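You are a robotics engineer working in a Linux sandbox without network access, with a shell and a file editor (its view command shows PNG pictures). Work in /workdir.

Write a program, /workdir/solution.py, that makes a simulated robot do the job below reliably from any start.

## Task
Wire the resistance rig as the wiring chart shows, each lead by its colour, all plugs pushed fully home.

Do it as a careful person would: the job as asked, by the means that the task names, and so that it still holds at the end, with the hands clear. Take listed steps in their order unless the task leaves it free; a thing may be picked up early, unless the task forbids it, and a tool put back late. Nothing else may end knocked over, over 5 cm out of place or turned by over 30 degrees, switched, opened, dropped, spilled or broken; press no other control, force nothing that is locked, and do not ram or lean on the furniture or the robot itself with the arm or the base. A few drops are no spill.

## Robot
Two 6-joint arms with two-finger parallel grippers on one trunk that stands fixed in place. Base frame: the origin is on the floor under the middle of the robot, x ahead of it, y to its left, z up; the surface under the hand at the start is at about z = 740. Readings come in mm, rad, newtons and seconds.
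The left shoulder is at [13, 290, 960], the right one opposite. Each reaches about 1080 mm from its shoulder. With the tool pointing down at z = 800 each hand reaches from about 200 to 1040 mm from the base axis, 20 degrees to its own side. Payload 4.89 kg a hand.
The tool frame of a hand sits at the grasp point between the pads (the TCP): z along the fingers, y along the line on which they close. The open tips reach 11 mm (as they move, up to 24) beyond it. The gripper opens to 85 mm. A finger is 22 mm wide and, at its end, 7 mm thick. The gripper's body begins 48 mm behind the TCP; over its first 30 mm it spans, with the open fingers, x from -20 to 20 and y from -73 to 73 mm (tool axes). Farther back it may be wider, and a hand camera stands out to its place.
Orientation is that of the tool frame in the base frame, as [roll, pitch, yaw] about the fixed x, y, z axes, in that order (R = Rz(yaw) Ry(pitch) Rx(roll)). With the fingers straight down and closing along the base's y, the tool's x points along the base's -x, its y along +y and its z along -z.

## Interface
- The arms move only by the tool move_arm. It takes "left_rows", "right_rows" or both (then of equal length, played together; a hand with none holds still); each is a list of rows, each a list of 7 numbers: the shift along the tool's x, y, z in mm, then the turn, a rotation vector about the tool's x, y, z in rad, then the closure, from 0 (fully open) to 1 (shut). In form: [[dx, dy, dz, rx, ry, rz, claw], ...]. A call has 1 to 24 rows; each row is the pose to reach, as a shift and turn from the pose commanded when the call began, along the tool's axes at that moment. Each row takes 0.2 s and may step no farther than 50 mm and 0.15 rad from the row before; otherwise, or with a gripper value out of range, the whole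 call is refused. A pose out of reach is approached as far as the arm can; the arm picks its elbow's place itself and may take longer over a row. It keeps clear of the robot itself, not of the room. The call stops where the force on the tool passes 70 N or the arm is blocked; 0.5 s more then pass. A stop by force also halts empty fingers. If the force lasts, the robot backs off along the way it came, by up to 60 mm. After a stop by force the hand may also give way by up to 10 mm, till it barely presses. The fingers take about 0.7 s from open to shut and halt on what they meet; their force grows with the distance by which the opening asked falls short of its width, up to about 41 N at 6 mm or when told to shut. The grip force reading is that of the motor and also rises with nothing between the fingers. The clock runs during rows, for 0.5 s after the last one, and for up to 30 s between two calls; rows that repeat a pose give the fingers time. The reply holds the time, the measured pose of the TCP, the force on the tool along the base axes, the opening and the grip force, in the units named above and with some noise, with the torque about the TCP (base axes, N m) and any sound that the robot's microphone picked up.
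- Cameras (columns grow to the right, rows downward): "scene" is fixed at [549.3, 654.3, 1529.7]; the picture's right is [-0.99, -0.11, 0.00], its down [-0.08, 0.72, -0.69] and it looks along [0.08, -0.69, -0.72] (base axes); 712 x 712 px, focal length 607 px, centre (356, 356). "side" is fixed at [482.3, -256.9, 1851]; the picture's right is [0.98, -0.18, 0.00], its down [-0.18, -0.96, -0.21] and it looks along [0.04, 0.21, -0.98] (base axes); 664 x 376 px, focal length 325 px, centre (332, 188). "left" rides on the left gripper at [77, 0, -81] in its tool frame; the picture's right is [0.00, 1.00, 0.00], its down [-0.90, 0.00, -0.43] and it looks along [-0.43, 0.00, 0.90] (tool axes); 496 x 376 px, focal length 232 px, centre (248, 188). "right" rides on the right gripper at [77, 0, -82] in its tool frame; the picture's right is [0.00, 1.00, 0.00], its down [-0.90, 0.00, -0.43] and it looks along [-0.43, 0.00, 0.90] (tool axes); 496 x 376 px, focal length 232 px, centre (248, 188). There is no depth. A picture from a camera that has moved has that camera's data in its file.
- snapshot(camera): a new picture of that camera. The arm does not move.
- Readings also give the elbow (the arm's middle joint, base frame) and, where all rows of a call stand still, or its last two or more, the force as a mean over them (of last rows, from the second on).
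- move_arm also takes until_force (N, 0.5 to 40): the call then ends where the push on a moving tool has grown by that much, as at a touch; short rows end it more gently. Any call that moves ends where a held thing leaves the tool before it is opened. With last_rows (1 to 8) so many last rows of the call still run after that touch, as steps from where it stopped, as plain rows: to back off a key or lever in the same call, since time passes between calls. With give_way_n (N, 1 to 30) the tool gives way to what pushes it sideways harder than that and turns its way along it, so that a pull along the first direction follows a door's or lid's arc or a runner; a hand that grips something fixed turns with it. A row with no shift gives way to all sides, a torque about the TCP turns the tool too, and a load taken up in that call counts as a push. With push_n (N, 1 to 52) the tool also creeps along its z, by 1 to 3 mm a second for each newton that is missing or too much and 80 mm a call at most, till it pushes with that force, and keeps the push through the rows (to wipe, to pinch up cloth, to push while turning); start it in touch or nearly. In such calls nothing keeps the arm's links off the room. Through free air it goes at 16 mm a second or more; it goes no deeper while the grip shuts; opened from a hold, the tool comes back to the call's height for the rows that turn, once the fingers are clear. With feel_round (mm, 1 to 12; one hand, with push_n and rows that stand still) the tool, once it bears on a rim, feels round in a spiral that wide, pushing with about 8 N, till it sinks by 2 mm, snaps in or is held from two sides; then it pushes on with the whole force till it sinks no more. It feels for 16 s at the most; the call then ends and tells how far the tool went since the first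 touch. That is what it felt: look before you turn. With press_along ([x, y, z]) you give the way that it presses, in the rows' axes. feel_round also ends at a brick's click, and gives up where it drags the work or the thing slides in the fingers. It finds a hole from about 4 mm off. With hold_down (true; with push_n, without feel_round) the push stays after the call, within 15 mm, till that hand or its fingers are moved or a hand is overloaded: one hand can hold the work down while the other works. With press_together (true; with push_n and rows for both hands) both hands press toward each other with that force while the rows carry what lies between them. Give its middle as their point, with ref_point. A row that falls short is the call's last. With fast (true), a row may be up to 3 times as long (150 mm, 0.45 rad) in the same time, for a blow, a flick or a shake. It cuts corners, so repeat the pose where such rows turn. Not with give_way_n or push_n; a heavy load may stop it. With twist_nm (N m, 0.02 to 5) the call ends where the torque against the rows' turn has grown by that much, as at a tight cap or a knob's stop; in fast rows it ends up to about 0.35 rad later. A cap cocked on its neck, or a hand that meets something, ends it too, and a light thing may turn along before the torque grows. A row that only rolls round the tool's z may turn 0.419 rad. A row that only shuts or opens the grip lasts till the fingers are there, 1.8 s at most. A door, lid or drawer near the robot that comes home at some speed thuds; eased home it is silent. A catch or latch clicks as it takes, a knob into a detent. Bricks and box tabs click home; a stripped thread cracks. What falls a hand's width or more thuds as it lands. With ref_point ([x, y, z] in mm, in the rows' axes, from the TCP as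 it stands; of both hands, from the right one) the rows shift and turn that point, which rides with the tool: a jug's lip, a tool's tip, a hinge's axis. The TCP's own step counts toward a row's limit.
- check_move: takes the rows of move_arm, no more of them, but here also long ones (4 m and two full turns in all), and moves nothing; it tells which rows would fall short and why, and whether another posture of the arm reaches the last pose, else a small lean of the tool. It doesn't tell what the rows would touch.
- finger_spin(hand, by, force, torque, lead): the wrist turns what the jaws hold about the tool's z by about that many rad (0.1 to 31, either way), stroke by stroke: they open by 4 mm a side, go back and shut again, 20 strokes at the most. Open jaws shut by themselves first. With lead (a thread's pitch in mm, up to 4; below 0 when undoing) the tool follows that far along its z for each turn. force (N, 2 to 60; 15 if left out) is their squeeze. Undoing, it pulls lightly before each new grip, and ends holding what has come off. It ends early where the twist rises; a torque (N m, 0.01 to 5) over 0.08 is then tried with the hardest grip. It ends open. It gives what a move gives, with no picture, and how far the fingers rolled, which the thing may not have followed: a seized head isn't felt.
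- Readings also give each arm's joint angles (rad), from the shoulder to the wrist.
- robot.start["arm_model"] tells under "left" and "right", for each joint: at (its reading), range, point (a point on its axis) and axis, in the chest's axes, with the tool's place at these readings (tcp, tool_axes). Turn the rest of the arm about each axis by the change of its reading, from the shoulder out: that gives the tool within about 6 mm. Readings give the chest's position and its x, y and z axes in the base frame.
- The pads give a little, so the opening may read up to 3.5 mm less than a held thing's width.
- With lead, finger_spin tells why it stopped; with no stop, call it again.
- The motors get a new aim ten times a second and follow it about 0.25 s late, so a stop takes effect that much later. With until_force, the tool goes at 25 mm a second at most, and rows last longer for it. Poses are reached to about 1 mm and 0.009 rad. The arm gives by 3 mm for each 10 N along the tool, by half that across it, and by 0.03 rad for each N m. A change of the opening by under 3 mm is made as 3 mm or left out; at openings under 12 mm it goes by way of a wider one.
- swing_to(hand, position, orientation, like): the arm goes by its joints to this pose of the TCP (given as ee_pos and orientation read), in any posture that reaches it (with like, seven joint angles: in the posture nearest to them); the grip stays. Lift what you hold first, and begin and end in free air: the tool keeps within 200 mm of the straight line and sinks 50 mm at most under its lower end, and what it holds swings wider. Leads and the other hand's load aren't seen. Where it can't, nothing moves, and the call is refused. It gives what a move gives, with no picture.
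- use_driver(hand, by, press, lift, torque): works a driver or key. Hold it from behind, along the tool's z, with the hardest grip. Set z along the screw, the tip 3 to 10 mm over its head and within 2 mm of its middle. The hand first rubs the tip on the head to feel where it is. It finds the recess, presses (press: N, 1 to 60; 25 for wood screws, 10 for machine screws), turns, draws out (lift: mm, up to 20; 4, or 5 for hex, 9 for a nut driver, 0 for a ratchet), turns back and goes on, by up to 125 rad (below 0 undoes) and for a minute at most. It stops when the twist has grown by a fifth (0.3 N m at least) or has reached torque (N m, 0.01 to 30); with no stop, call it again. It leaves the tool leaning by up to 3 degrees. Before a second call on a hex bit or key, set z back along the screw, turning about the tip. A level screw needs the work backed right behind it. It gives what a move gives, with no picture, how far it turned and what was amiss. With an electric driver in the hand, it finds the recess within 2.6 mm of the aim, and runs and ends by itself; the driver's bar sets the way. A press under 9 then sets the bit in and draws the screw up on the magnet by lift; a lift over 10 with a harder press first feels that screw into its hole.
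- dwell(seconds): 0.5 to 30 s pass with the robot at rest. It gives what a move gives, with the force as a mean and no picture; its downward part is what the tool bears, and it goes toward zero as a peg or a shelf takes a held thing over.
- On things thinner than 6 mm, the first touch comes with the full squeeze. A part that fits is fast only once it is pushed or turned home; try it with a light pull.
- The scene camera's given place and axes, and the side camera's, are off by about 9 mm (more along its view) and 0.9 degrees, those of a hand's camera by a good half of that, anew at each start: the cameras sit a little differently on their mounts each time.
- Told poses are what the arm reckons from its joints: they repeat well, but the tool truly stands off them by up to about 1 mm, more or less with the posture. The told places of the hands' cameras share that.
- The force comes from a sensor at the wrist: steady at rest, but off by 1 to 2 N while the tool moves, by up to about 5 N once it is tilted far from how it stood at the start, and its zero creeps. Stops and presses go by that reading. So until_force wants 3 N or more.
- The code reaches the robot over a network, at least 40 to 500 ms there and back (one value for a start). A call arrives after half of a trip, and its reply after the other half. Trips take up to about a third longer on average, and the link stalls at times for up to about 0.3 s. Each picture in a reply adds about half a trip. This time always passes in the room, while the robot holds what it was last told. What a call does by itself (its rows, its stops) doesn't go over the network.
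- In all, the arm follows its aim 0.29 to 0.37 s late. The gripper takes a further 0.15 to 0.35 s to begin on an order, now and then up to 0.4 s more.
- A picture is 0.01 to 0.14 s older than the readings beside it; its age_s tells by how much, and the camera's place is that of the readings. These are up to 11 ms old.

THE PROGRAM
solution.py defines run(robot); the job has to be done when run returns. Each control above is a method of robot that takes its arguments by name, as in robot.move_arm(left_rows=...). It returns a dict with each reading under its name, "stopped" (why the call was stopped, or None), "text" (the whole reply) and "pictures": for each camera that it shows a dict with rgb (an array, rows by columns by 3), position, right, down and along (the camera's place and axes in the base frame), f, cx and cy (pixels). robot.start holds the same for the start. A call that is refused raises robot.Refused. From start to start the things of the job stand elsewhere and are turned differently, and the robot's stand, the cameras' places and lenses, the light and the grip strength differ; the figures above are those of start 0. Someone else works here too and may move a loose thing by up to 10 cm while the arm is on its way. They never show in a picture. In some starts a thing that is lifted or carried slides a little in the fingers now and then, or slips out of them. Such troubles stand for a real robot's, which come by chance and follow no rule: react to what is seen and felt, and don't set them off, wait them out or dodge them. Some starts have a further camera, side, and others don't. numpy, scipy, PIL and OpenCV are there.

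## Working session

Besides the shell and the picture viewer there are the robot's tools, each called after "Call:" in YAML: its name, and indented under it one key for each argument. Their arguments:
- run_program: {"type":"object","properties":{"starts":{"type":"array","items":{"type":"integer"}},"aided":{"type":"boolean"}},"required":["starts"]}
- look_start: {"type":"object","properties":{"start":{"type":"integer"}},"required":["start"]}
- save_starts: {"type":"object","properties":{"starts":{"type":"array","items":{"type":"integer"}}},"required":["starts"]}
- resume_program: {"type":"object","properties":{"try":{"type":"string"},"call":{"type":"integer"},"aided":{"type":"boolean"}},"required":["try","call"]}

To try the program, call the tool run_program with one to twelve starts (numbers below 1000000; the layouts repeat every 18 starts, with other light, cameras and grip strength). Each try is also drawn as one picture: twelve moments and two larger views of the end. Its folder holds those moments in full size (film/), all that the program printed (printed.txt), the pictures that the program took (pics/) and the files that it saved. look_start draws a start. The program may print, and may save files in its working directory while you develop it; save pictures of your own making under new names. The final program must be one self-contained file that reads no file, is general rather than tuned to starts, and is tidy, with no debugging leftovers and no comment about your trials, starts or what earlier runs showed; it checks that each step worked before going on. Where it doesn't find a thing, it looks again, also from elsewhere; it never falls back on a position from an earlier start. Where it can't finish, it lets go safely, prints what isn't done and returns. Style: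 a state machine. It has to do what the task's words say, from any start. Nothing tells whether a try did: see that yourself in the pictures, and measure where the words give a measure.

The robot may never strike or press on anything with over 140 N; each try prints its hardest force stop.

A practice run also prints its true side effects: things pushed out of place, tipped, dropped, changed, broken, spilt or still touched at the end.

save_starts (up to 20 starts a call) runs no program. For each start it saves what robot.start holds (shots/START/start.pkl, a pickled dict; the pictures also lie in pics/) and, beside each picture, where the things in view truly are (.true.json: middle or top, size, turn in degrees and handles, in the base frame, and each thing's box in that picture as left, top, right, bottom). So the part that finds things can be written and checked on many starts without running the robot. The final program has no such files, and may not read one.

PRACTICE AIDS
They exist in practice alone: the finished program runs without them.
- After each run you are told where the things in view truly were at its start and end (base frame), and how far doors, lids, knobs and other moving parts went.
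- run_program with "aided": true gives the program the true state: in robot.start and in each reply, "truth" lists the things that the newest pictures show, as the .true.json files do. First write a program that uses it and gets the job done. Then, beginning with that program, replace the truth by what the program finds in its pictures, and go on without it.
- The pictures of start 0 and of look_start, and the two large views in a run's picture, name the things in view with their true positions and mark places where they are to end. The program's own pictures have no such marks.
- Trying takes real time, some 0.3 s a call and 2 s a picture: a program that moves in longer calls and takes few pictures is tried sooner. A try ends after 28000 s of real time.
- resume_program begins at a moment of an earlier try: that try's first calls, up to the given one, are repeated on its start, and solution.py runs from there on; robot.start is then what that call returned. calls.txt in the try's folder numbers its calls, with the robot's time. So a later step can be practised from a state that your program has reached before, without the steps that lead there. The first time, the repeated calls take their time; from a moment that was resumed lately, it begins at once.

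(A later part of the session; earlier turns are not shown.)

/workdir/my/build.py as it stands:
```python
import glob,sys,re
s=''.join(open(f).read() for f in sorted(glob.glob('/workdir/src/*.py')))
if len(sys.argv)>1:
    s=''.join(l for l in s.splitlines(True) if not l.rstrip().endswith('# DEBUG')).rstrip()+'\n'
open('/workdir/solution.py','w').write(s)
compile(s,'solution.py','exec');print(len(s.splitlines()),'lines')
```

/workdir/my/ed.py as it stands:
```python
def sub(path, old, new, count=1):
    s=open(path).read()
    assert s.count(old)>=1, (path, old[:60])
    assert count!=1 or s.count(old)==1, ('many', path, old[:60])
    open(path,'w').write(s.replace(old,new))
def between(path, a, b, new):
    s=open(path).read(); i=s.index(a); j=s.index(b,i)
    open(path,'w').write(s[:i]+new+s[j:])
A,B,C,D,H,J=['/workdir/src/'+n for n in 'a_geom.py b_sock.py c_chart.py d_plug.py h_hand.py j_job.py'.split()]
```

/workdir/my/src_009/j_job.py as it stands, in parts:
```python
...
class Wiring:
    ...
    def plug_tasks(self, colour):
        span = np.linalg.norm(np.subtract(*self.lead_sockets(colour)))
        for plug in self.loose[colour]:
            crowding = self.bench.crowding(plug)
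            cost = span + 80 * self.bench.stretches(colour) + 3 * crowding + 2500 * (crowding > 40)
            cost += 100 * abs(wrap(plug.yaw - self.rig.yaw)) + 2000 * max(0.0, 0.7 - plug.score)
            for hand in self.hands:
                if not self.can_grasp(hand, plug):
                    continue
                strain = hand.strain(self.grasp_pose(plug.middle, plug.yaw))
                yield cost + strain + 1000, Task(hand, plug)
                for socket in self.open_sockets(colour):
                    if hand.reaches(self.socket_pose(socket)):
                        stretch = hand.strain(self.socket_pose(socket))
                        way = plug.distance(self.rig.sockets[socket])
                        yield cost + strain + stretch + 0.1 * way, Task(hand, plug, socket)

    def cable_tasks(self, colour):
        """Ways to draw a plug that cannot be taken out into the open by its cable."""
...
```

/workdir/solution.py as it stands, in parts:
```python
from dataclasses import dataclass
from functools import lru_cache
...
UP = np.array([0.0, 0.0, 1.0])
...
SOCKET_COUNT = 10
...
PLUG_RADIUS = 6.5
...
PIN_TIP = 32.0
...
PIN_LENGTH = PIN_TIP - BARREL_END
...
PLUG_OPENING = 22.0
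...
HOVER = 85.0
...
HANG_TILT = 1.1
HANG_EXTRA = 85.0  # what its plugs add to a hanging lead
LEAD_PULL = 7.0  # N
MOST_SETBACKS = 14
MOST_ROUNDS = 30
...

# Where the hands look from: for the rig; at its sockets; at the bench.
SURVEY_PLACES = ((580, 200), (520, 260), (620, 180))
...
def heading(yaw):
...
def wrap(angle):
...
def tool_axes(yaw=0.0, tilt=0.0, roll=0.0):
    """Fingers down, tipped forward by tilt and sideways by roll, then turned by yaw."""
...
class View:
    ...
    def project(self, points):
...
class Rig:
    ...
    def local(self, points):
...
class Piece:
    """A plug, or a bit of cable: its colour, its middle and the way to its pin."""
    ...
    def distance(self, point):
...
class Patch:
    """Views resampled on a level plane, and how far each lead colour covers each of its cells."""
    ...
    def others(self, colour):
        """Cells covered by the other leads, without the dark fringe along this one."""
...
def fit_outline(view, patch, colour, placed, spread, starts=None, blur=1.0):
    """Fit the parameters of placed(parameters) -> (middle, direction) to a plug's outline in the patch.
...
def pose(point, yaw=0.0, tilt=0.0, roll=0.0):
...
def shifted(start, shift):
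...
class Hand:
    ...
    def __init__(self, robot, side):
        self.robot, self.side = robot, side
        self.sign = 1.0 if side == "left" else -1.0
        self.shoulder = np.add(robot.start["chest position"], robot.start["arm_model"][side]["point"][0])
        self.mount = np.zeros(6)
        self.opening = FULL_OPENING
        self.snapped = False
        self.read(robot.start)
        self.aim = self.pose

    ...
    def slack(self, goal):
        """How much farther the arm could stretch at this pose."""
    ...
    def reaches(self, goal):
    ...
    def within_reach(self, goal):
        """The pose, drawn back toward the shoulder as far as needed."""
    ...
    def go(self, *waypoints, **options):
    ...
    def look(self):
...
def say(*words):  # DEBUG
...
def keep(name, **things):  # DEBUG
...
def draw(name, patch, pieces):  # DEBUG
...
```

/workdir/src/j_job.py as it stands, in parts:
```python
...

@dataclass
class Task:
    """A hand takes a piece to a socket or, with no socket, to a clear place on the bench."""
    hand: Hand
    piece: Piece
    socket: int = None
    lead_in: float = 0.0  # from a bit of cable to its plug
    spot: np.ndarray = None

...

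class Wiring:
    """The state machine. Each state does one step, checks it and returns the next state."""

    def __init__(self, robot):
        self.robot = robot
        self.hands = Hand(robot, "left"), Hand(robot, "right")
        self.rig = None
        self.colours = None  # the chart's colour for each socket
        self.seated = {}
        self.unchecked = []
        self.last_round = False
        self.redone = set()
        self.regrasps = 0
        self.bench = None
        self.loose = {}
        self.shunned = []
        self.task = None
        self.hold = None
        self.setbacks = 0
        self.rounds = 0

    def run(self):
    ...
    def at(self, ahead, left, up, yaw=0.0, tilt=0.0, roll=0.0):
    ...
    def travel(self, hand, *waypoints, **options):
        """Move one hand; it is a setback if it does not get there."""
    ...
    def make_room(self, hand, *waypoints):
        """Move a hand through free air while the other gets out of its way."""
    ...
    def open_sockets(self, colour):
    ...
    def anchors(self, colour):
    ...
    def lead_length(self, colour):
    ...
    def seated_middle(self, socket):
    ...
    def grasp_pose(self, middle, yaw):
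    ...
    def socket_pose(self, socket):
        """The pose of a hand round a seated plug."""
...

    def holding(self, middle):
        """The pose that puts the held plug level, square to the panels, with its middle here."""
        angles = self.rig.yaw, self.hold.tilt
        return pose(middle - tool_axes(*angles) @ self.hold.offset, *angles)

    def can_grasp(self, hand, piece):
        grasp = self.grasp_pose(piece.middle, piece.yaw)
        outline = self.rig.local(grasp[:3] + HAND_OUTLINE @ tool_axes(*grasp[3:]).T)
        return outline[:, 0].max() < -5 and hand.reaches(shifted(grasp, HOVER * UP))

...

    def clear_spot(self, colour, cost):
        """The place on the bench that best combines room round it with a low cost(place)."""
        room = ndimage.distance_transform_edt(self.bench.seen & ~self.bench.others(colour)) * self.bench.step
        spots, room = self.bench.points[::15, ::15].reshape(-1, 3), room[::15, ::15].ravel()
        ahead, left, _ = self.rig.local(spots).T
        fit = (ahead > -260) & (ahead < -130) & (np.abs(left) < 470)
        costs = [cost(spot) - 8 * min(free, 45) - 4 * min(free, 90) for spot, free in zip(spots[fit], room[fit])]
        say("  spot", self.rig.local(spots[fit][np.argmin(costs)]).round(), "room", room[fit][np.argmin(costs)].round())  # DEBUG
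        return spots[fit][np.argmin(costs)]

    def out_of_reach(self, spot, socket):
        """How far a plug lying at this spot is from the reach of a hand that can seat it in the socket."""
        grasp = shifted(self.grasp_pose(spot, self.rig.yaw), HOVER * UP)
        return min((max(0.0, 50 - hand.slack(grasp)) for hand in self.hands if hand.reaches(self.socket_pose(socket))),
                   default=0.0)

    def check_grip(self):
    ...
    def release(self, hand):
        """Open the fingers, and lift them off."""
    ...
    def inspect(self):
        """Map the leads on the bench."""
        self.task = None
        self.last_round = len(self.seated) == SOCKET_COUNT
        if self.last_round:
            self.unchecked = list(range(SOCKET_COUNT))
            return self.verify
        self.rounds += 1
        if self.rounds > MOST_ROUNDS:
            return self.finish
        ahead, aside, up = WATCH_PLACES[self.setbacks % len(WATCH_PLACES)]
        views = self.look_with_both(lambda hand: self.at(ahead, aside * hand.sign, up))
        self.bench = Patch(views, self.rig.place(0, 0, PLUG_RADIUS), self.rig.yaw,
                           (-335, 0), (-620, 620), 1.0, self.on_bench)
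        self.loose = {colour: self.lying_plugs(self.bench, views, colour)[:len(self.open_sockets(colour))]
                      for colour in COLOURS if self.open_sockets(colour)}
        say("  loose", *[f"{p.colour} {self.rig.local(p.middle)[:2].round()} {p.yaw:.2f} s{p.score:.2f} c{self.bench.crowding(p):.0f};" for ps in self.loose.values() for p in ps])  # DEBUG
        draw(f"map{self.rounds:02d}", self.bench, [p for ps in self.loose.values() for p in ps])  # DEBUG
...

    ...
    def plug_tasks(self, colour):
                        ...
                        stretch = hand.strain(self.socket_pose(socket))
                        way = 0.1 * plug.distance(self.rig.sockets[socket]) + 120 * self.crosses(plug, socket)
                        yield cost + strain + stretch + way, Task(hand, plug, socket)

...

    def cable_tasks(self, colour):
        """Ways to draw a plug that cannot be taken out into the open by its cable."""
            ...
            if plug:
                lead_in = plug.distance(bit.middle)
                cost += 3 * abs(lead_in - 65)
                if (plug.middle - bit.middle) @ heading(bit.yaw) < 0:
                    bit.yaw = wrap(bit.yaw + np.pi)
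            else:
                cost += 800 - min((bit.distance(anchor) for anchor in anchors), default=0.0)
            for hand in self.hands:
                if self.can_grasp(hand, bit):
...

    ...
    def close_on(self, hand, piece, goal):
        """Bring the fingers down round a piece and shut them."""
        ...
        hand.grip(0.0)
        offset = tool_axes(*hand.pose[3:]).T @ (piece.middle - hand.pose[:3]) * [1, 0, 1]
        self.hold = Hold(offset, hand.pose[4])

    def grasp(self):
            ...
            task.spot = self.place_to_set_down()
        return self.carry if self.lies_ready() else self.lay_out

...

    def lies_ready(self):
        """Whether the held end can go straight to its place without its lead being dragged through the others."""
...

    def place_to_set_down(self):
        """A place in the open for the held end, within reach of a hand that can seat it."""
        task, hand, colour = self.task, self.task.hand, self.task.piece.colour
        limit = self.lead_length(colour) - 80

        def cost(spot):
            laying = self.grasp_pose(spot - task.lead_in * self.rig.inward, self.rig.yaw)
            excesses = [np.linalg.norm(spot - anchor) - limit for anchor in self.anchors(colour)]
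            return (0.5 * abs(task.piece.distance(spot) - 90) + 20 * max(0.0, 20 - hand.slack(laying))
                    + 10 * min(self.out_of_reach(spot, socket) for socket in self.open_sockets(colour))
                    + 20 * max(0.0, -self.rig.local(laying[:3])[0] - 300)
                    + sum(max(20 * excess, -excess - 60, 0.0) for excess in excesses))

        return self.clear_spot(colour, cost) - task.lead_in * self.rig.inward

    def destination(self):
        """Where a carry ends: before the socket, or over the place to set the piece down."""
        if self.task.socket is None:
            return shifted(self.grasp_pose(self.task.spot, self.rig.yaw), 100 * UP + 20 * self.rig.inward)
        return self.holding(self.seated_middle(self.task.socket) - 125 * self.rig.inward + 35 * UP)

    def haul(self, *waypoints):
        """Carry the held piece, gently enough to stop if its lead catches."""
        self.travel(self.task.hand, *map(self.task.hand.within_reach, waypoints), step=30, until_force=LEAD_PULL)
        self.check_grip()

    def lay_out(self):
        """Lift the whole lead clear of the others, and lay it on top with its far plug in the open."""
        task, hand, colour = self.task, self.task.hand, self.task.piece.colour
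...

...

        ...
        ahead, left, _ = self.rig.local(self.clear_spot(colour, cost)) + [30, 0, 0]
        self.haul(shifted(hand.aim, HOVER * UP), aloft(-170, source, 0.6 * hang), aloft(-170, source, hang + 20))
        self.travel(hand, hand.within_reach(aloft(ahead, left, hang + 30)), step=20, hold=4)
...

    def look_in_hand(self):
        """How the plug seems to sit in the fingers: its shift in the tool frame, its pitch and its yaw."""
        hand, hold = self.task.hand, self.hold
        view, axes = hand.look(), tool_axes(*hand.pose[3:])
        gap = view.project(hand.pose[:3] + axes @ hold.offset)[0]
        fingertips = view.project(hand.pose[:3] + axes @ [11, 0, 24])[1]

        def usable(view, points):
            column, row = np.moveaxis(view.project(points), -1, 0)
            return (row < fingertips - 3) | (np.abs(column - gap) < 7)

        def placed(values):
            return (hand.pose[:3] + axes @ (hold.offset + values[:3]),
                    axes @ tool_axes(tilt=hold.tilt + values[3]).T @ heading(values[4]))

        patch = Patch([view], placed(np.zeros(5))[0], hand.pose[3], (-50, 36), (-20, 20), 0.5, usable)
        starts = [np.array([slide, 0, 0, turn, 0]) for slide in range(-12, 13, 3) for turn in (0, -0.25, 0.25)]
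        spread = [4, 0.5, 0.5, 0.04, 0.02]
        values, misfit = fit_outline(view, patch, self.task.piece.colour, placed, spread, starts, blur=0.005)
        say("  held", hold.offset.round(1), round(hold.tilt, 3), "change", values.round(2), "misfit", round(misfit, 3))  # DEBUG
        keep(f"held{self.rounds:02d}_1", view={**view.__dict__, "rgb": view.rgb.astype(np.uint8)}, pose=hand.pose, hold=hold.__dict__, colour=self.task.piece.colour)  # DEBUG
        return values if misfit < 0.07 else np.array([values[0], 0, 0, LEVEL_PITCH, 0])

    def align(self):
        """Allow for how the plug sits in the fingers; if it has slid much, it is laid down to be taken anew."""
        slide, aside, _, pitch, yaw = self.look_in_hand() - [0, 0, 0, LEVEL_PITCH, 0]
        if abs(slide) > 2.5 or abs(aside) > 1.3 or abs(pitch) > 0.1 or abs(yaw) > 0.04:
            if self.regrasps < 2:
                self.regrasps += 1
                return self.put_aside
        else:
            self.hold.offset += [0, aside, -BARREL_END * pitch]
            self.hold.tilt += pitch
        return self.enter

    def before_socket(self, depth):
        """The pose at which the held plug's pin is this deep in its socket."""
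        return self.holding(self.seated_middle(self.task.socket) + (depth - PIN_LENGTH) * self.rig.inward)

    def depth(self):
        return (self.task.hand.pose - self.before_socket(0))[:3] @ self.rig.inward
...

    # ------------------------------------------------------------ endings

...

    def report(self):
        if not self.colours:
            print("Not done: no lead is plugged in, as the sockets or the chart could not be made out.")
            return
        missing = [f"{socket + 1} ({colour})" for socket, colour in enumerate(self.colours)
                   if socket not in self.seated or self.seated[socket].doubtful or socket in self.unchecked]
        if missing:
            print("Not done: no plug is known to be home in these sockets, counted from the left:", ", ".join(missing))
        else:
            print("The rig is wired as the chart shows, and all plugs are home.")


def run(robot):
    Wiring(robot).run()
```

View /workdir/my/a.png

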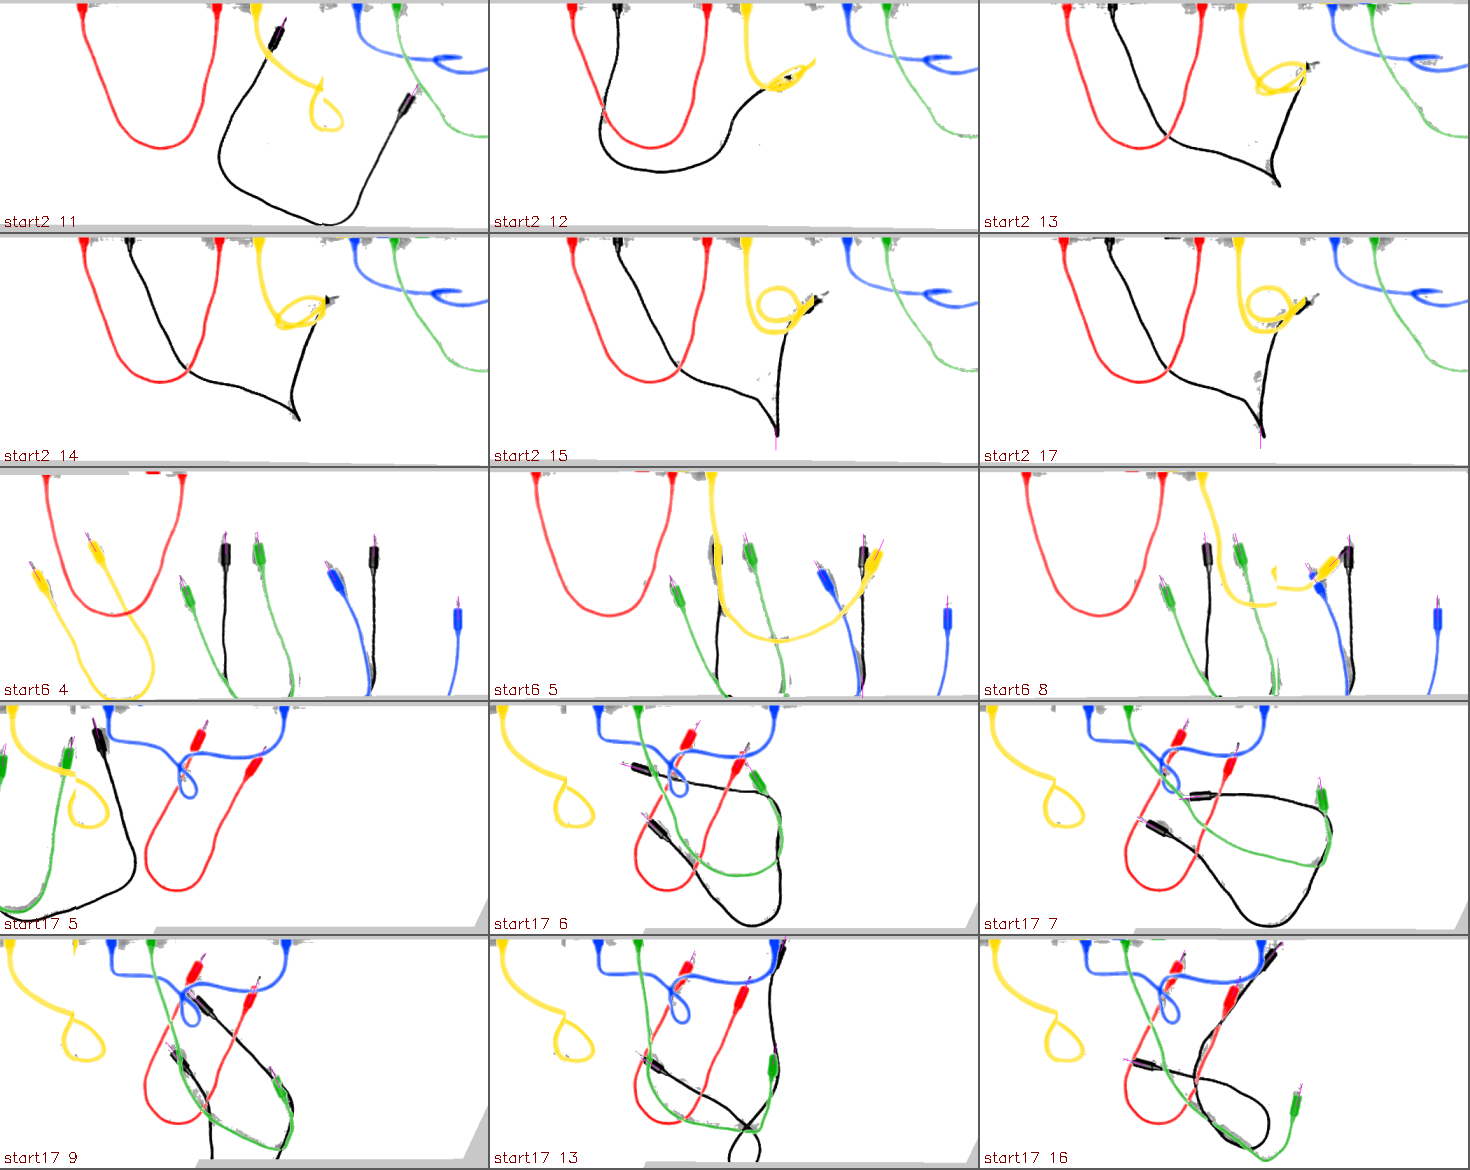

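```bash
cd /workdir; cp -r src my/src_012; cat > my/e1.py <<'EOF'
from ed import *
between(A,'MOST_SETBACKS = 14','# Where the hands look from','''MOST_SETBACKS = 20
MOST_ROUNDS = 36

# Seating a plug.
ENTRY_TOUCH = 7.0  # N
FEELING_PUSH = 11.0  # N
SEATING_PUSH = 24.0  # N
MOUTH_DEPTH = 3.0  # to which a pin goes in at any slant
ENTERED_DEPTH = 6.5
NEARLY_LEVEL_DEPTH = 9.5  # which only a pin that is nearly level passes
MOST_PUSHES = 8
HOME_STANDOUT = 1.9  # the most by which a plug that is home seems to stand out, with its socket's ring
LOOSE_STANDOUT = 4.2  # from which on a plug has to snap in anew
MOST_PRESSES = 3

''')
sub(H,'''        self.snapped = False
''','''        self.snapped = False
        self.aside = 0.0  # where across the tool its camera sees what is gripped
''')
between(J,'@dataclass\nclass Hold','class Wiring','''@dataclass
class Hold:
    """Where the tip of a held plug's pin is in the tool frame, and the tool's tilt at which the plug lies level."""
    tip: np.ndarray
    tilt: float


''')
sub(J,'''        self.seated = {}
        self.unchecked = []
        self.last_round = False
        self.redone = set()
''','''        self.seated = {}  # for each socket with a plug, the hand that put it there
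        self.standouts = defaultdict(list)  # for each socket, what the last round of looks has shown
''')
sub(A,'from dataclasses','from collections import defaultdict\nfrom dataclasses')
between(J,'    def holding(self, middle):','    def can_grasp','''    def in_socket(self, depth):
        """The pose that puts the held plug level, with its pin this deep in its socket."""
        angles = self.rig.yaw, self.hold.tilt
        tip = self.rig.sockets[self.task.socket] + depth * self.rig.inward
        return pose(tip - tool_axes(*angles) @ self.hold.tip, *angles)

    def pin_place(self):
        """Where the held pin's tip is from its socket: inward, to the left and up."""
        hand = self.task.hand
        tip = hand.pose[:3] + tool_axes(*hand.pose[3:]) @ self.hold.tip
        return (tip - self.rig.sockets[self.task.socket]) @ self.rig.axes

''')
between(J,'    def clear_spot','    def out_of_reach','''    def clear_spot(self, colour, cost):
        """The place on the bench that best combines room round it with a low cost(place), after its whole cost."""
        room = ndimage.distance_transform_edt(self.bench.seen & ~self.bench.others(colour)) * self.bench.step
        spots, room = self.bench.points[::15, ::15].reshape(-1, 3), room[::15, ::15].ravel()
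        ahead, left, _ = self.rig.local(spots).T
        fit = (ahead > -260) & (ahead < -130) & (np.abs(left) < 470)
        costs = [cost(spot) - 8 * min(free, 45) - 4 * min(free, 90) for spot, free in zip(spots[fit], room[fit])]
        say("  spot", self.rig.local(spots[fit][np.argmin(costs)]).round(), "room", room[fit][np.argmin(costs)].round(), "cost", round(min(costs)))  # DEBUG
        return min(costs), spots[fit][np.argmin(costs)]

''')
between(J,'        self.last_round = len','        ahead, aside, up = WATCH','''        self.rounds += 1
        if self.rounds > MOST_ROUNDS:
            return self.finish
        if len(self.seated) == SOCKET_COUNT:
            return self.verify
''')
between(J,'                        way = 0.1 * plug','    def cable_tasks','''                        way = plug.distance(self.rig.sockets[socket])
                        yield cost + strain + stretch + 0.1 * way, Task(hand, plug, socket)

''')
sub(J,'''                cost += 3 * abs(lead_in - 65)
                if (plug.middle - bit.middle) @ heading(bit.yaw) < 0:
                    bit.yaw = wrap(bit.yaw + np.pi)
''','''                if (plug.middle - bit.middle) @ heading(bit.yaw) < 0:
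                    bit.yaw = wrap(bit.yaw + np.pi)
                cost += 3 * abs(lead_in - 65) + 200 * abs(wrap(bit.yaw - plug.yaw))
                cost += 4 * abs((plug.middle - bit.middle) @ heading(plug.yaw + np.pi / 2))
''')
sub(J,'''        offset = tool_axes(*hand.pose[3:]).T @ (piece.middle - hand.pose[:3]) * [1, 0, 1]
        self.hold = Hold(offset, hand.pose[4])
''','''        tip = piece.middle + PIN_TIP * heading(hand.pose[3])
        self.hold = Hold(tool_axes(*hand.pose[3:]).T @ (tip - hand.pose[:3]) * [1, 0, 1], hand.pose[4])
''')
sub(J,'return self.carry if self.lies_ready() else self.lay_out','return self.carry if self.anchors(piece.colour) else self.lay_out')
between(J,'    def lies_ready','    def haul','''    def place_to_set_down(self):
        """A place in the open for the held end, within reach of a hand that can seat it."""
        task, hand, colour = self.task, self.task.hand, self.task.piece.colour
        tether = self.lead_length(colour) - task.lead_in - 80

        def cost(spot):
            laying = self.grasp_pose(spot - task.lead_in * self.rig.inward, self.rig.yaw)
            excesses = [np.linalg.norm(laying[:3] - anchor) - tether for anchor in self.anchors(colour)]
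            return (0.5 * abs(task.piece.distance(spot) - 90) + 20 * max(0.0, 20 - hand.slack(laying))
                    + 10 * min(self.out_of_reach(spot, socket) for socket in self.open_sockets(colour))
                    + 20 * max(0.0, -self.rig.local(laying[:3])[0] - 300)
                    + sum(max(20 * excess, -excess - 80, 0.0) for excess in excesses)
                    + sum(self.side_cost(spot, anchor, self.open_sockets(colour)[0]) for anchor in self.anchors(colour)))

        return self.clear_spot(colour, cost)[1] - task.lead_in * self.rig.inward

    def side_cost(self, spot, fixed_end, socket):
        """The cost of laying a lead's free end here: it lies without a loop well out on its own socket's side."""
        out, wanted = (self.rig.local(np.array([spot, self.rig.sockets[socket]])) - self.rig.local(fixed_end))[:, 1]
        return 3 * np.clip(170 - out * np.sign(wanted), 0, 220)

    def destination(self):
        """Where a carry ends: before the socket, or over the place to set the piece down."""
        if self.task.socket is None:
            return shifted(self.grasp_pose(self.task.spot, self.rig.yaw), 100 * UP + 20 * self.rig.inward)
        return shifted(self.in_socket(-105), 35 * UP)

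''')
between(J,'    def lay_out(self):','        self.haul(shifted(hand.aim, HOVER * UP), aloft','''    def aloft(self, ahead, left, up):
        return self.at(ahead, left, up, tilt=HANG_TILT)

    def landing(self, socket, length):
        """The best place for the far plug of a hanging lead whose held end goes to this socket, after its cost."""
        task, hand, colour = self.task, self.task.hand, self.task.piece.colour
        near = task.spot if socket is None else self.rig.sockets[socket]
        far = max(self.open_sockets(colour), key=lambda socket: np.linalg.norm(self.rig.sockets[socket] - near))
        strain = 0.0 if socket is None else hand.strain(self.socket_pose(socket))

        def cost(spot):
            ahead, left, _ = self.rig.local(spot)
            return (strain + 0.2 * np.linalg.norm(spot - self.rig.sockets[far]) + 10 * self.out_of_reach(spot, far)
                    + 10 * max(0.0, 20 - hand.slack(self.aloft(ahead + 30, left, length + HANG_EXTRA + 30)))
                    + self.side_cost(spot, near, far) + 5 * max(0.0, np.linalg.norm(spot - near) - (length - 90)))

        return self.clear_spot(colour, cost)

    def lay_out(self):
        """Lift the whole lead clear of the others, and lay it on top with its far plug in the open."""
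        task, hand, aloft = self.task, self.task.hand, self.aloft
        length = self.lead_length(task.piece.colour) - task.lead_in
        hang = length + HANG_EXTRA
        sockets = [socket for socket in self.open_sockets(task.piece.colour)
                   if task.socket is not None and hand.reaches(self.socket_pose(socket))]
        landings = {socket: self.landing(socket, length) for socket in sockets or [None]}
        task.socket = min(landings, key=lambda socket: landings[socket][0])
        say("  lays for", task.socket)  # DEBUG
        ahead, left, _ = self.rig.local(landings[task.socket][1]) + [30, 0, 0]
        source, target = self.rig.local(hand.pose[:3])[1], self.rig.local(self.destination()[:3])[1]
''')
between(J,'    def look_in_hand(self):','    # ------------------------------------------------------------ endings','''    def look_in_hand(self):
        """How the plug seems to sit in the fingers (shift in the tool frame, pitch, yaw), and the misfit."""
        hand, hold = self.task.hand, self.hold
        view, axes = hand.look(), tool_axes(*hand.pose[3:])
        middle = hand.pose[:3] + axes @ (hold.tip - PIN_TIP * tool_axes(tilt=hold.tilt).T @ heading(0))
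        gap = view.project(middle)[0]
        fingertips = view.project(hand.pose[:3] + axes @ [11, 0, 24])[1]

        def usable(view, points):
            column, row = np.moveaxis(view.project(points), -1, 0)
            return (row < fingertips - 3) | (np.abs(column - gap) < 7)

        def placed(values):
            return middle + axes @ values[:3], axes @ tool_axes(tilt=hold.tilt + values[3]).T @ heading(values[4])

        patch = Patch([view], middle, hand.pose[3], (-50, 36), (-20, 20), 0.5, usable)
        starts = [[slide, 0, 0, turn, 0] for slide in range(-12, 13, 3) for turn in (0, -0.25, 0.25)]
        keep(f"held{self.rounds:02d}_1", view={**view.__dict__, "rgb": view.rgb.astype(np.uint8)}, pose=hand.pose, hold=hold.__dict__, colour=self.task.piece.colour)  # DEBUG
        return fit_outline(view, patch, self.task.piece.colour, placed, [4, 0.5, 0.5, 0.04, 0.02], starts, blur=0.005)

    def align(self):
        """See how the plug sits in the fingers; if it has slid, it is laid down to be taken anew."""
        hand = self.task.hand
        self.hold.tip[1] = hand.aside
        (slide, aside, _, pitch, yaw), misfit = self.look_in_hand()
        say("  held change", np.round([slide, aside + hand.aside, 0, pitch, yaw], 2), "misfit", round(misfit, 3))  # DEBUG
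        if (abs(slide) > 2.5 or pitch < -0.05) and self.regrasps < 2:
            self.regrasps += 1
            return self.put_aside
        if misfit < 0.05 and abs(yaw) < 0.045:
            hand.aside += aside
        self.hold.tip[1] = hand.aside
        return self.enter

    def enter(self):
        """Put the pin into the socket, feeling for the hole if it meets the ring."""
        hand = self.task.hand
        self.hold.tilt -= 0.01
        hand.snapped = False
        self.travel(hand, shifted(self.in_socket(-20), 15 * UP), self.in_socket(-5), step=20, hold=1)
        hand.go(self.in_socket(10), step=2, until_force=ENTRY_TOUCH)
        say("  entry depth", self.pin_place()[0].round(1), "off", self.pin_place()[1:].round(1))  # DEBUG
        if self.pin_place()[0] < ENTERED_DEPTH:
            hand.go(hand.aim, hold=2, push_n=FEELING_PUSH, feel_round=6,
                    press_along=(tool_axes(*hand.aim[3:]).T @ self.rig.inward).tolist())
            say("  entry depth", self.pin_place()[0].round(1), "off", self.pin_place()[1:].round(1), "felt")  # DEBUG
        self.check_grip()
        return self.push_home if self.pin_place()[0] > MOUTH_DEPTH + 1.5 else self.withdraw

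    def push_home(self):
        """Push the plug in till it snaps. It sticks unless it is level, so its pitch is sought by how far it gets."""
        hand, hold, socket = self.task.hand, self.hold, self.task.socket
        _, left, up = self.pin_place()
        hold.tip -= tool_axes(*hand.pose[3:]).T @ self.rig.axes @ [0, left, up]
        pitches = np.arange(-16, 31) / 100
        likeliest = np.interp(up, (-4, -0.7, 0.7, 4.5), (-0.08, -0.004, 0.004, 0.22))
        tilts, odds = hold.tilt + pitches, 1 / (1 + ((pitches - likeliest) / 0.05) ** 2)
        for _ in range(MOST_PUSHES):
            tilt = tilts[ndimage.uniform_filter1d(odds, 5).argmax()]
            if tilt != hold.tilt:
                drawn_back, hold.tilt = self.in_socket(MOUTH_DEPTH), tilt
                hand.go(drawn_back, self.in_socket(MOUTH_DEPTH), step=3)
            hand.go(self.in_socket(PIN_LENGTH + 12), step=2, until_force=SEATING_PUSH)
            say("  pushed", round(self.pin_place()[0] - PIN_LENGTH, 1), hand.snapped, round(tilt - tilts[16], 2))  # DEBUG
            self.check_grip()
            if hand.snapped:
                return self.let_go_of_plug
            error, near = np.abs(tilts - tilt), self.pin_place()[0] > NEARLY_LEVEL_DEPTH
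            odds *= np.where(error < 0.025, 0.02, np.where((error < 0.075) == near, 1.0, 0.2))
        return self.withdraw

    def let_go_of_plug(self):
        """Leave a plug in its socket, and note where the hand truly found that."""
        hand, socket = self.task.hand, self.task.socket
        across = self.rig.axes[:, 1]
        self.rig.sockets[socket] += (hand.pose[:3] - self.rig.sockets[socket]) @ across * across
        self.release(hand)
        self.seated[socket] = hand
        self.standouts.clear()
        self.shunned, self.regrasps = [], 0
        return self.inspect

    def withdraw(self):
        """Draw a plug that does not go home back out of its socket."""
        hand = self.task.hand
        print(f"The {self.task.piece.colour} plug does not go home; it is taken out to be grasped anew.")
        self.travel(hand, shifted(hand.pose, -35 * self.rig.inward), step=5)
        self.travel(hand, shifted(hand.aim, 25 * UP - 25 * self.rig.inward), step=20)
        self.check_grip()
        return self.put_aside

    def put_aside(self):
        task = self.task
        task.piece.middle = task.hand.pose[:3]
        task.socket, task.spot = None, self.place_to_set_down()
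        return self.carry

    # ------------------------------------------------------------ the last round

    def standout(self, hand, socket):
        """How far the plug in a socket stands out from the panel, or 0 if the picture does not tell."""
        self.make_room(hand, hand.within_reach(shifted(self.socket_pose(socket), HOVER * UP - 6 * self.rig.inward)))
        view, middle = hand.look(), self.seated_middle(socket)

        def placed(values):
            return middle + self.rig.axes @ [-values[0], values[1], 0], self.rig.inward

        patch = Patch([view], middle, self.rig.yaw, (-60, 14), (-20, 20), 0.5, self.on_bench)
        starts = [[out, 0] for out in range(0, 18, 3)]
        values, misfit = fit_outline(view, patch, self.colours[socket], placed, [8, 0.5], starts)
        say("  standout", socket, hand.side, values.round(1), round(misfit, 3), "- -")  # DEBUG
        draw(f"seat{self.rounds:02d}_{socket}", patch, [])  # DEBUG
        return np.clip(values[0], 0, PIN_LENGTH) if misfit < 0.2 else 0.0

    def is_home(self, socket):
        """Whether a plug that has had a last press is seen home, or nearly so and that press did not move it."""
        looks = self.standouts[socket]
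        return len(looks) > 1 and (looks[-1] < HOME_STANDOUT or looks[-2] - 0.4 < looks[-1] < 1.6 * HOME_STANDOUT)

    def verify(self):
        """Look at each plug and press it once more, as a pull on a lead may have drawn it out a little."""
        def unsettled(socket):
            return not self.is_home(socket) and len(self.standouts[socket]) <= MOST_PRESSES

        socket = min(filter(unsettled, self.seated), default=None)
        if socket is None:
            return self.finish
        hand = self.seated[socket]
        standout = self.standout(hand, socket)
        self.standouts[socket].append(standout)
        if not unsettled(socket):
            return self.verify
        middle = self.seated_middle(socket) - max(standout, 1.0) * self.rig.inward
        self.task = Task(hand, Piece(self.colours[socket], middle, self.rig.yaw), socket)
        return self.press_again

    def press_again(self):
        """Take hold of a plug in its socket and push it firmly; one that is loose or gone is seated anew."""
        hand, plug, socket = self.task.hand, self.task.piece, self.task.socket
        shift = plug.middle - self.seated_middle(socket)
        hand.opening, hand.snapped = PLUG_OPENING, False
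        self.close_on(hand, plug, shifted(self.socket_pose(socket), shift))
        if hand.width < 1.4 * PLUG_RADIUS or np.linalg.norm(shift) > LOOSE_STANDOUT:
            del self.seated[socket]
            self.check_grip()
            return self.push_home
        hand.go(shifted(hand.pose, 12 * self.rig.inward - shift), step=2, until_force=SEATING_PUSH)
        say("  pressed", self.pin_place().round(1), hand.snapped)  # DEBUG
        self.release(hand)
        return self.verify

''')
between(J,'    def report(self):','def run(robot):','''    def report(self):
        if not self.colours:
            print("Not done: no lead is plugged in, as the sockets or the chart could not be made out.")
            return
        names = [f"{socket + 1} ({colour})" for socket, colour in enumerate(self.colours)]
        empty = [name for socket, name in enumerate(names) if socket not in self.seated]
        unsure = [name for socket, name in enumerate(names) if not self.is_home(socket)]
        if empty:
            print("Not done: these sockets, counted from the left, have no plug:", ", ".join(empty))
        elif unsure:
            print("Not done: the plugs in these sockets, counted from the left, may not be home:", ", ".join(unsure))
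        else:
            print("The rig is wired as the chart shows, and all plugs are home.")


''')
EOF
(cd my; python3 e1.py); python3 my/build.py; grep -n "hold.offset\|self.holding\|before_socket\|self.depth\|Seat\b" solution.py; sed -n '/def lay_out/,/def carry/p' src/j_job.py
```

```text
1225 lines
    def lay_out(self):
        """Lift the whole lead clear of the others, and lay it on top with its far plug in the open."""
        task, hand, aloft = self.task, self.task.hand, self.aloft
        length = self.lead_length(task.piece.colour) - task.lead_in
        hang = length + HANG_EXTRA
        sockets = [socket for socket in self.open_sockets(task.piece.colour)
                   if task.socket is not None and hand.reaches(self.socket_pose(socket))]
        landings = {socket: self.landing(socket, length) for socket in sockets or [None]}
        task.socket = min(landings, key=lambda socket: landings[socket][0])
        say("  lays for", task.socket)  # DEBUG
        ahead, left, _ = self.rig.local(landings[task.socket][1]) + [30, 0, 0]
        source, target = self.rig.local(hand.pose[:3])[1], self.rig.local(self.destination()[:3])[1]
        self.haul(shifted(hand.aim, HOVER * UP), aloft(-170, source, 0.6 * hang), aloft(-170, source, hang + 20))
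        self.travel(hand, hand.within_reach(aloft(ahead, left, hang + 30)), step=20, hold=4)
        self.travel(hand, hand.within_reach(aloft(ahead, left, hang)),
                    self.at(max(ahead - 90, -270), 0.85 * left + 0.15 * target, hang - 150, tilt=0.8),
                    hand.within_reach(self.destination()), step=15, hold=1)
        self.check_grip()
        return self.set_down if task.socket is None else self.align

    def carry(self):
```

```bash
cd /workdir && wc -l src/*.py solution.py && cat src/a_geom.py src/h_hand.py
```

```text
   153 src/a_geom.py
   112 src/b_sock.py
    34 src/c_chart.py
   181 src/d_plug.py
   115 src/h_hand.py
   609 src/j_job.py
    21 src/z_debug.py
  1225 solution.py
  2450 total
from collections import defaultdict
from dataclasses import dataclass
from functools import lru_cache

import cv2
import numpy as np
from scipy import ndimage
from scipy.optimize import least_squares
from scipy.spatial import ConvexHull
from scipy.spatial.transform import Rotation
from scipy.special import expit

# Lengths are in mm and angles in rad, in the base frame unless said otherwise.
UP = np.array([0.0, 0.0, 1.0])
NOMINAL_BENCH_Z = 740.0
SOCKET_HEIGHT = 36.0
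RING_RADIUS = 10.0
SOCKET_COUNT = 10
CLEAR_ROWS = 215  # the fingers show below this row of a hand's picture

# A banana plug, measured along its axis from the middle of its barrel.
CABLE_RADIUS = 2.0
PLUG_RADIUS = 6.5
BARREL_END = 14.0
PIN_TIP = 32.0
BOOT_END = -26.0
PIN_LENGTH = PIN_TIP - BARREL_END

# The arms and their grippers.
ARM_LENGTH = 817.0
WRIST_SIDE_STEP = 134.0
WRIST_LINK = 100.0
WRIST_TO_TCP = 242.0
WRIST_ROLL_LIMIT = 2.98
ARM_GIVE = 0.3  # mm for each newton
FULL_OPENING = 85.0
PLUG_OPENING = 22.0
GRASP_TILT = 0.15
GRASP_HEIGHT = 25.5  # of the TCP over the bench, with the fingertips just clear of it
GRASP_SETBACK = 4.5  # of the TCP behind the middle of what is grasped
HOVER = 85.0
HAND_OUTLINE = np.array([[x, side * y, z] for side in (-1, 1)
                         for x, y, z in ((-11, 19, 24), (-20, 62, -48), (20, 62, -48), (95, 30, -81))])

# Handling the leads.
SHORTEST_LEAD = 400.0
LEAD_SLACK = 110.0  # by which a long lead exceeds the span of its sockets
HANG_TILT = 1.1
HANG_EXTRA = 85.0  # what its plugs add to a hanging lead
LEAD_PULL = 7.0  # N
MOST_SETBACKS = 20
MOST_ROUNDS = 36

# Seating a plug.
ENTRY_TOUCH = 7.0  # N
FEELING_PUSH = 11.0  # N
SEATING_PUSH = 24.0  # N
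MOUTH_DEPTH = 3.0  # to which a pin goes in at any slant
ENTERED_DEPTH = 6.5
NEARLY_LEVEL_DEPTH = 9.5  # which only a pin that is nearly level passes
MOST_PUSHES = 8
HOME_STANDOUT = 1.9  # the most by which a plug that is home seems to stand out, with its socket's ring
LOOSE_STANDOUT = 4.2  # from which on a plug has to snap in anew
MOST_PRESSES = 3

# Where the hands look from: for the rig; at its sockets; at the bench.
SURVEY_PLACES = ((580, 200), (520, 260), (620, 180))
SURVEY_VIEWS = ((-70, 100, 130, -0.7, 0.0), (-55, 0, 125, 0.0, 0.35), (-55, 0, 125, 0.0, -0.35), (-70, -100, 130, 0.7, 0.0))
WATCH_PLACES = ((-160, 240, 305), (-150, 200, 330), (-170, 290, 320))

# The leads' colours, as seen against a white ground.
LEAD_TINTS = {"red": (1.25, 0.27, 0.25), "yellow": (1.45, 1.13, 0.17), "green": (0.25, 0.80, 0.40),
              "blue": (0.20, 0.42, 1.05)}
COLOURS = (*LEAD_TINTS, "black")


class Trouble(Exception):
    """A step did not work."""


def unit(v):
    return np.asarray(v, float) / np.linalg.norm(v)


def heading(yaw):
    return np.array([np.cos(yaw), np.sin(yaw), 0.0])


def wrap(angle):
    return (angle + np.pi) % (2 * np.pi) - np.pi


def tool_axes(yaw=0.0, tilt=0.0, roll=0.0):
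    """Fingers down, tipped forward by tilt and sideways by roll, then turned by yaw."""
    return Rotation.from_euler("xyz", [roll, -tilt, yaw]).as_matrix() @ np.diag([-1.0, 1.0, -1.0])


class View:
    """A picture with its camera; mount is the camera's correction (shift, turn) in its own axes."""

    def __init__(self, picture, side, mount=np.zeros(6)):
        self.side = side
        self.rgb = np.asarray(picture["rgb"], np.float32)
        self.f = picture["f"]
        self.centre = np.array([picture["cx"], picture["cy"]]) - 0.5
        self.told_position = np.array(picture["position"], float)
        self.told_axes = np.column_stack([picture["right"], picture["down"], picture["along"]])
        self.remount(mount)

    def remount(self, mount):
        self.position = self.told_position + self.told_axes @ mount[:3]
        self.axes = self.told_axes @ Rotation.from_rotvec(mount[3:]).as_matrix()

    def project(self, points):
        local = (points - self.position) @ self.axes
        return self.centre + self.f * local[..., :2] / np.maximum(local[..., 2:], 1e-3)

    def rays(self, pixels):
        flat = (np.asarray(pixels, float) - self.centre) / self.f
        return np.concatenate([flat, np.ones_like(flat[..., :1])], -1) @ self.axes.T

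    def on_plane(self, pixels, point, normal=UP):
        rays = self.rays(pixels)
        return self.position + rays * ((point - self.position) @ normal / (rays @ normal))[..., None]

    def sample(self, image, points, outside=np.nan):
        """The image's values where a 2-D array of points is seen."""
        pixels = np.clip(self.project(points), -9, 9999).astype(np.float32)
        return cv2.remap(image, pixels[..., 0], pixels[..., 1], cv2.INTER_LINEAR,
                         borderMode=cv2.BORDER_CONSTANT, borderValue=(outside,) * 3)


def grid(origin, row_axis, rows, column_axis, columns):
    return origin + rows[:, None, None] * row_axis + columns[None, :, None] * column_axis


def colour_cover(relative):
    """How far each lead colour covers each pixel, from colours relative to the ground behind."""
    def saturation(rgb):
        level = rgb.mean(-1, keepdims=True)
        return (rgb - level) / (level + 0.15)

    tints = saturation(np.array(list(LEAD_TINTS.values()), np.float32))
    strength = np.linalg.norm(tints, axis=1)
    along = saturation(relative) @ (tints / strength[:, None]).T
    cover = np.clip(along / (0.75 * strength), 0, 1) * (along == along.max(-1, keepdims=True))
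    black = np.clip((0.92 - relative.mean(-1)) / 0.6, 0, 1) * np.clip(1.6 - 4 * cover.max(-1), 0, 1)
    return dict(zip(COLOURS, [*np.moveaxis(cover, -1, 0), black]))


def peaks(score, threshold, size):
    top = (score > threshold) & (score == ndimage.maximum_filter(score, size))
    return sorted(zip(*np.nonzero(top)), key=lambda at: -score[at])


# ---------------------------------------------------------------- moving

def pose(point, yaw=0.0, tilt=0.0, roll=0.0):
    return np.array([*point, yaw, tilt, roll], float)


def shifted(start, shift):
    return start + np.r_[shift, 0, 0, 0]


class Hand:
    """One arm: its commanded pose, its latest readings and its camera. Poses are as pose() makes them."""

    def __init__(self, robot, side):
        self.robot, self.side = robot, side
        self.sign = 1.0 if side == "left" else -1.0
        self.shoulder = np.add(robot.start["chest position"], robot.start["arm_model"][side]["point"][0])
        self.mount = np.zeros(6)
        self.opening = FULL_OPENING
        self.snapped = False
        self.aside = 0.0  # where across the tool its camera sees what is gripped
        self.read(robot.start)
        self.aim = self.pose

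    def read(self, reply):
        axes = Rotation.from_euler("xyz", reply[self.side + "_orientation"]).as_matrix()
        roll, pitch, yaw = Rotation.from_matrix(axes @ tool_axes()).as_euler("xyz")
        self.pose = self.unwound(pose(reply[self.side + "_ee_pos"], yaw, -pitch, roll), np.pi)
        self.force = np.array(reply[self.side + "_contact_force"], float)
        self.width = reply[self.side + "_grip_width"]
        self.snapped |= any("heard" in line and "snap" in line for line in reply["text"].splitlines())
        self.text = reply["text"]  # DEBUG

    def arm_plane(self, goal):
        """The bearing of the arm's upright plane, and how far out and up the wrist lies in it."""
        wrist = goal[:3] - WRIST_TO_TCP * tool_axes(*goal[3:])[:, 2] - self.shoulder
        out = np.sqrt(max(wrist[0] ** 2 + wrist[1] ** 2 - WRIST_SIDE_STEP ** 2, 1.0))
        return np.arctan2(wrist[1], wrist[0]) + self.sign * np.arctan2(WRIST_SIDE_STEP, out), out, wrist[2]

    def unwound(self, goal, limit=WRIST_ROLL_LIMIT):
        """The pose with its yaw in the range through which the wrist can roll."""
        bearing = self.arm_plane(goal)[0]
        return pose(goal[:3], bearing + np.clip(wrap(goal[3] - bearing), -limit, limit), *goal[4:])

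    def slack(self, goal):
        """How much farther the arm could stretch at this pose."""
        bearing, out, up = self.arm_plane(goal)
        link = unit(np.cross(tool_axes(*goal[3:])[:, 2], heading(bearing + np.pi / 2)))
        return ARM_LENGTH - np.linalg.norm(out * heading(bearing) + up * UP - WRIST_LINK * link)

    def reaches(self, goal):
        return self.slack(goal) > 6

    def strain(self, goal):
        return 0.5 * max(0.0, 250 - self.slack(goal))

    def within_reach(self, goal):
        """The pose, drawn back toward the shoulder as far as needed."""
        while self.slack(goal) < 15:
            goal = shifted(goal, 5 * unit(self.shoulder - goal[:3]) * [1, 1, 0.3])
        return goal

    def steps(self, waypoints, step):
        """Poses along straight lines through the waypoints, one for each row."""
        poses = [self.aim]
        for goal in map(self.unwound, waypoints):
            change = goal - poses[-1]
            count = int(np.ceil(max(np.linalg.norm(change[:3]) / step, np.abs(change[3:]).sum() / 0.14, 1)))
            poses += [goal - change * k / count for k in range(count - 1, -1, -1)]
        return poses[1:]

    def rows(self, poses):
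        back = tool_axes(*self.aim[3:]).T
        return [[*map(float, back @ (goal - self.aim)[:3]),
                 *map(float, Rotation.from_matrix(back @ tool_axes(*goal[3:])).as_rotvec()),
                 1 - self.opening / FULL_OPENING] for goal in poses]

    def arrive(self, goal):
        """Reckon the commanded pose after a move toward the goal; returns how far off the tool is."""
        loaded = np.linalg.norm(self.force) > 6
        reckoned = shifted(self.pose, -ARM_GIVE * self.force * loaded)
        miss = np.linalg.norm((reckoned - goal)[:3])
        there = miss < 3 if loaded else miss < 1 and np.abs(self.pose - goal)[3:].max() < 0.008
        self.aim = goal if there else reckoned
        return miss

    def go(self, *waypoints, **options):
        return move({self: waypoints}, **options)

    def grip(self, opening):
        self.opening = opening
        self.go(self.aim, hold=2)

    def look(self):
        return View(self.robot.snapshot(camera=self.side)["pictures"][self.side], self.side, self.mount)


def move(paths, step=45.0, hold=0, **options):
    """Move hands through their waypoints together; returns why they stopped early, or None."""
    poses = {hand: hand.steps(waypoints, step) for hand, waypoints in paths.items()}
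    count = max(map(len, poses.values())) + hold
    for first in range(0, count, 24):
        parts = {hand: [steps[min(row, len(steps) - 1)] for row in range(first, min(first + 24, count))]
                 for hand, steps in poses.items()}
        robot = next(iter(paths)).robot
        reply = robot.move_arm(**{hand.side + "_rows": hand.rows(part) for hand, part in parts.items()}, **options)
        for hand in paths:
            hand.read(reply)
        misses = [hand.arrive(part[-1]) for hand, part in parts.items()]
        log_move(reply, parts, options)  # DEBUG
        if reply["stopped"] or max(misses) > 12:
            return reply["stopped"] or "the arm fell short"
    return None
```

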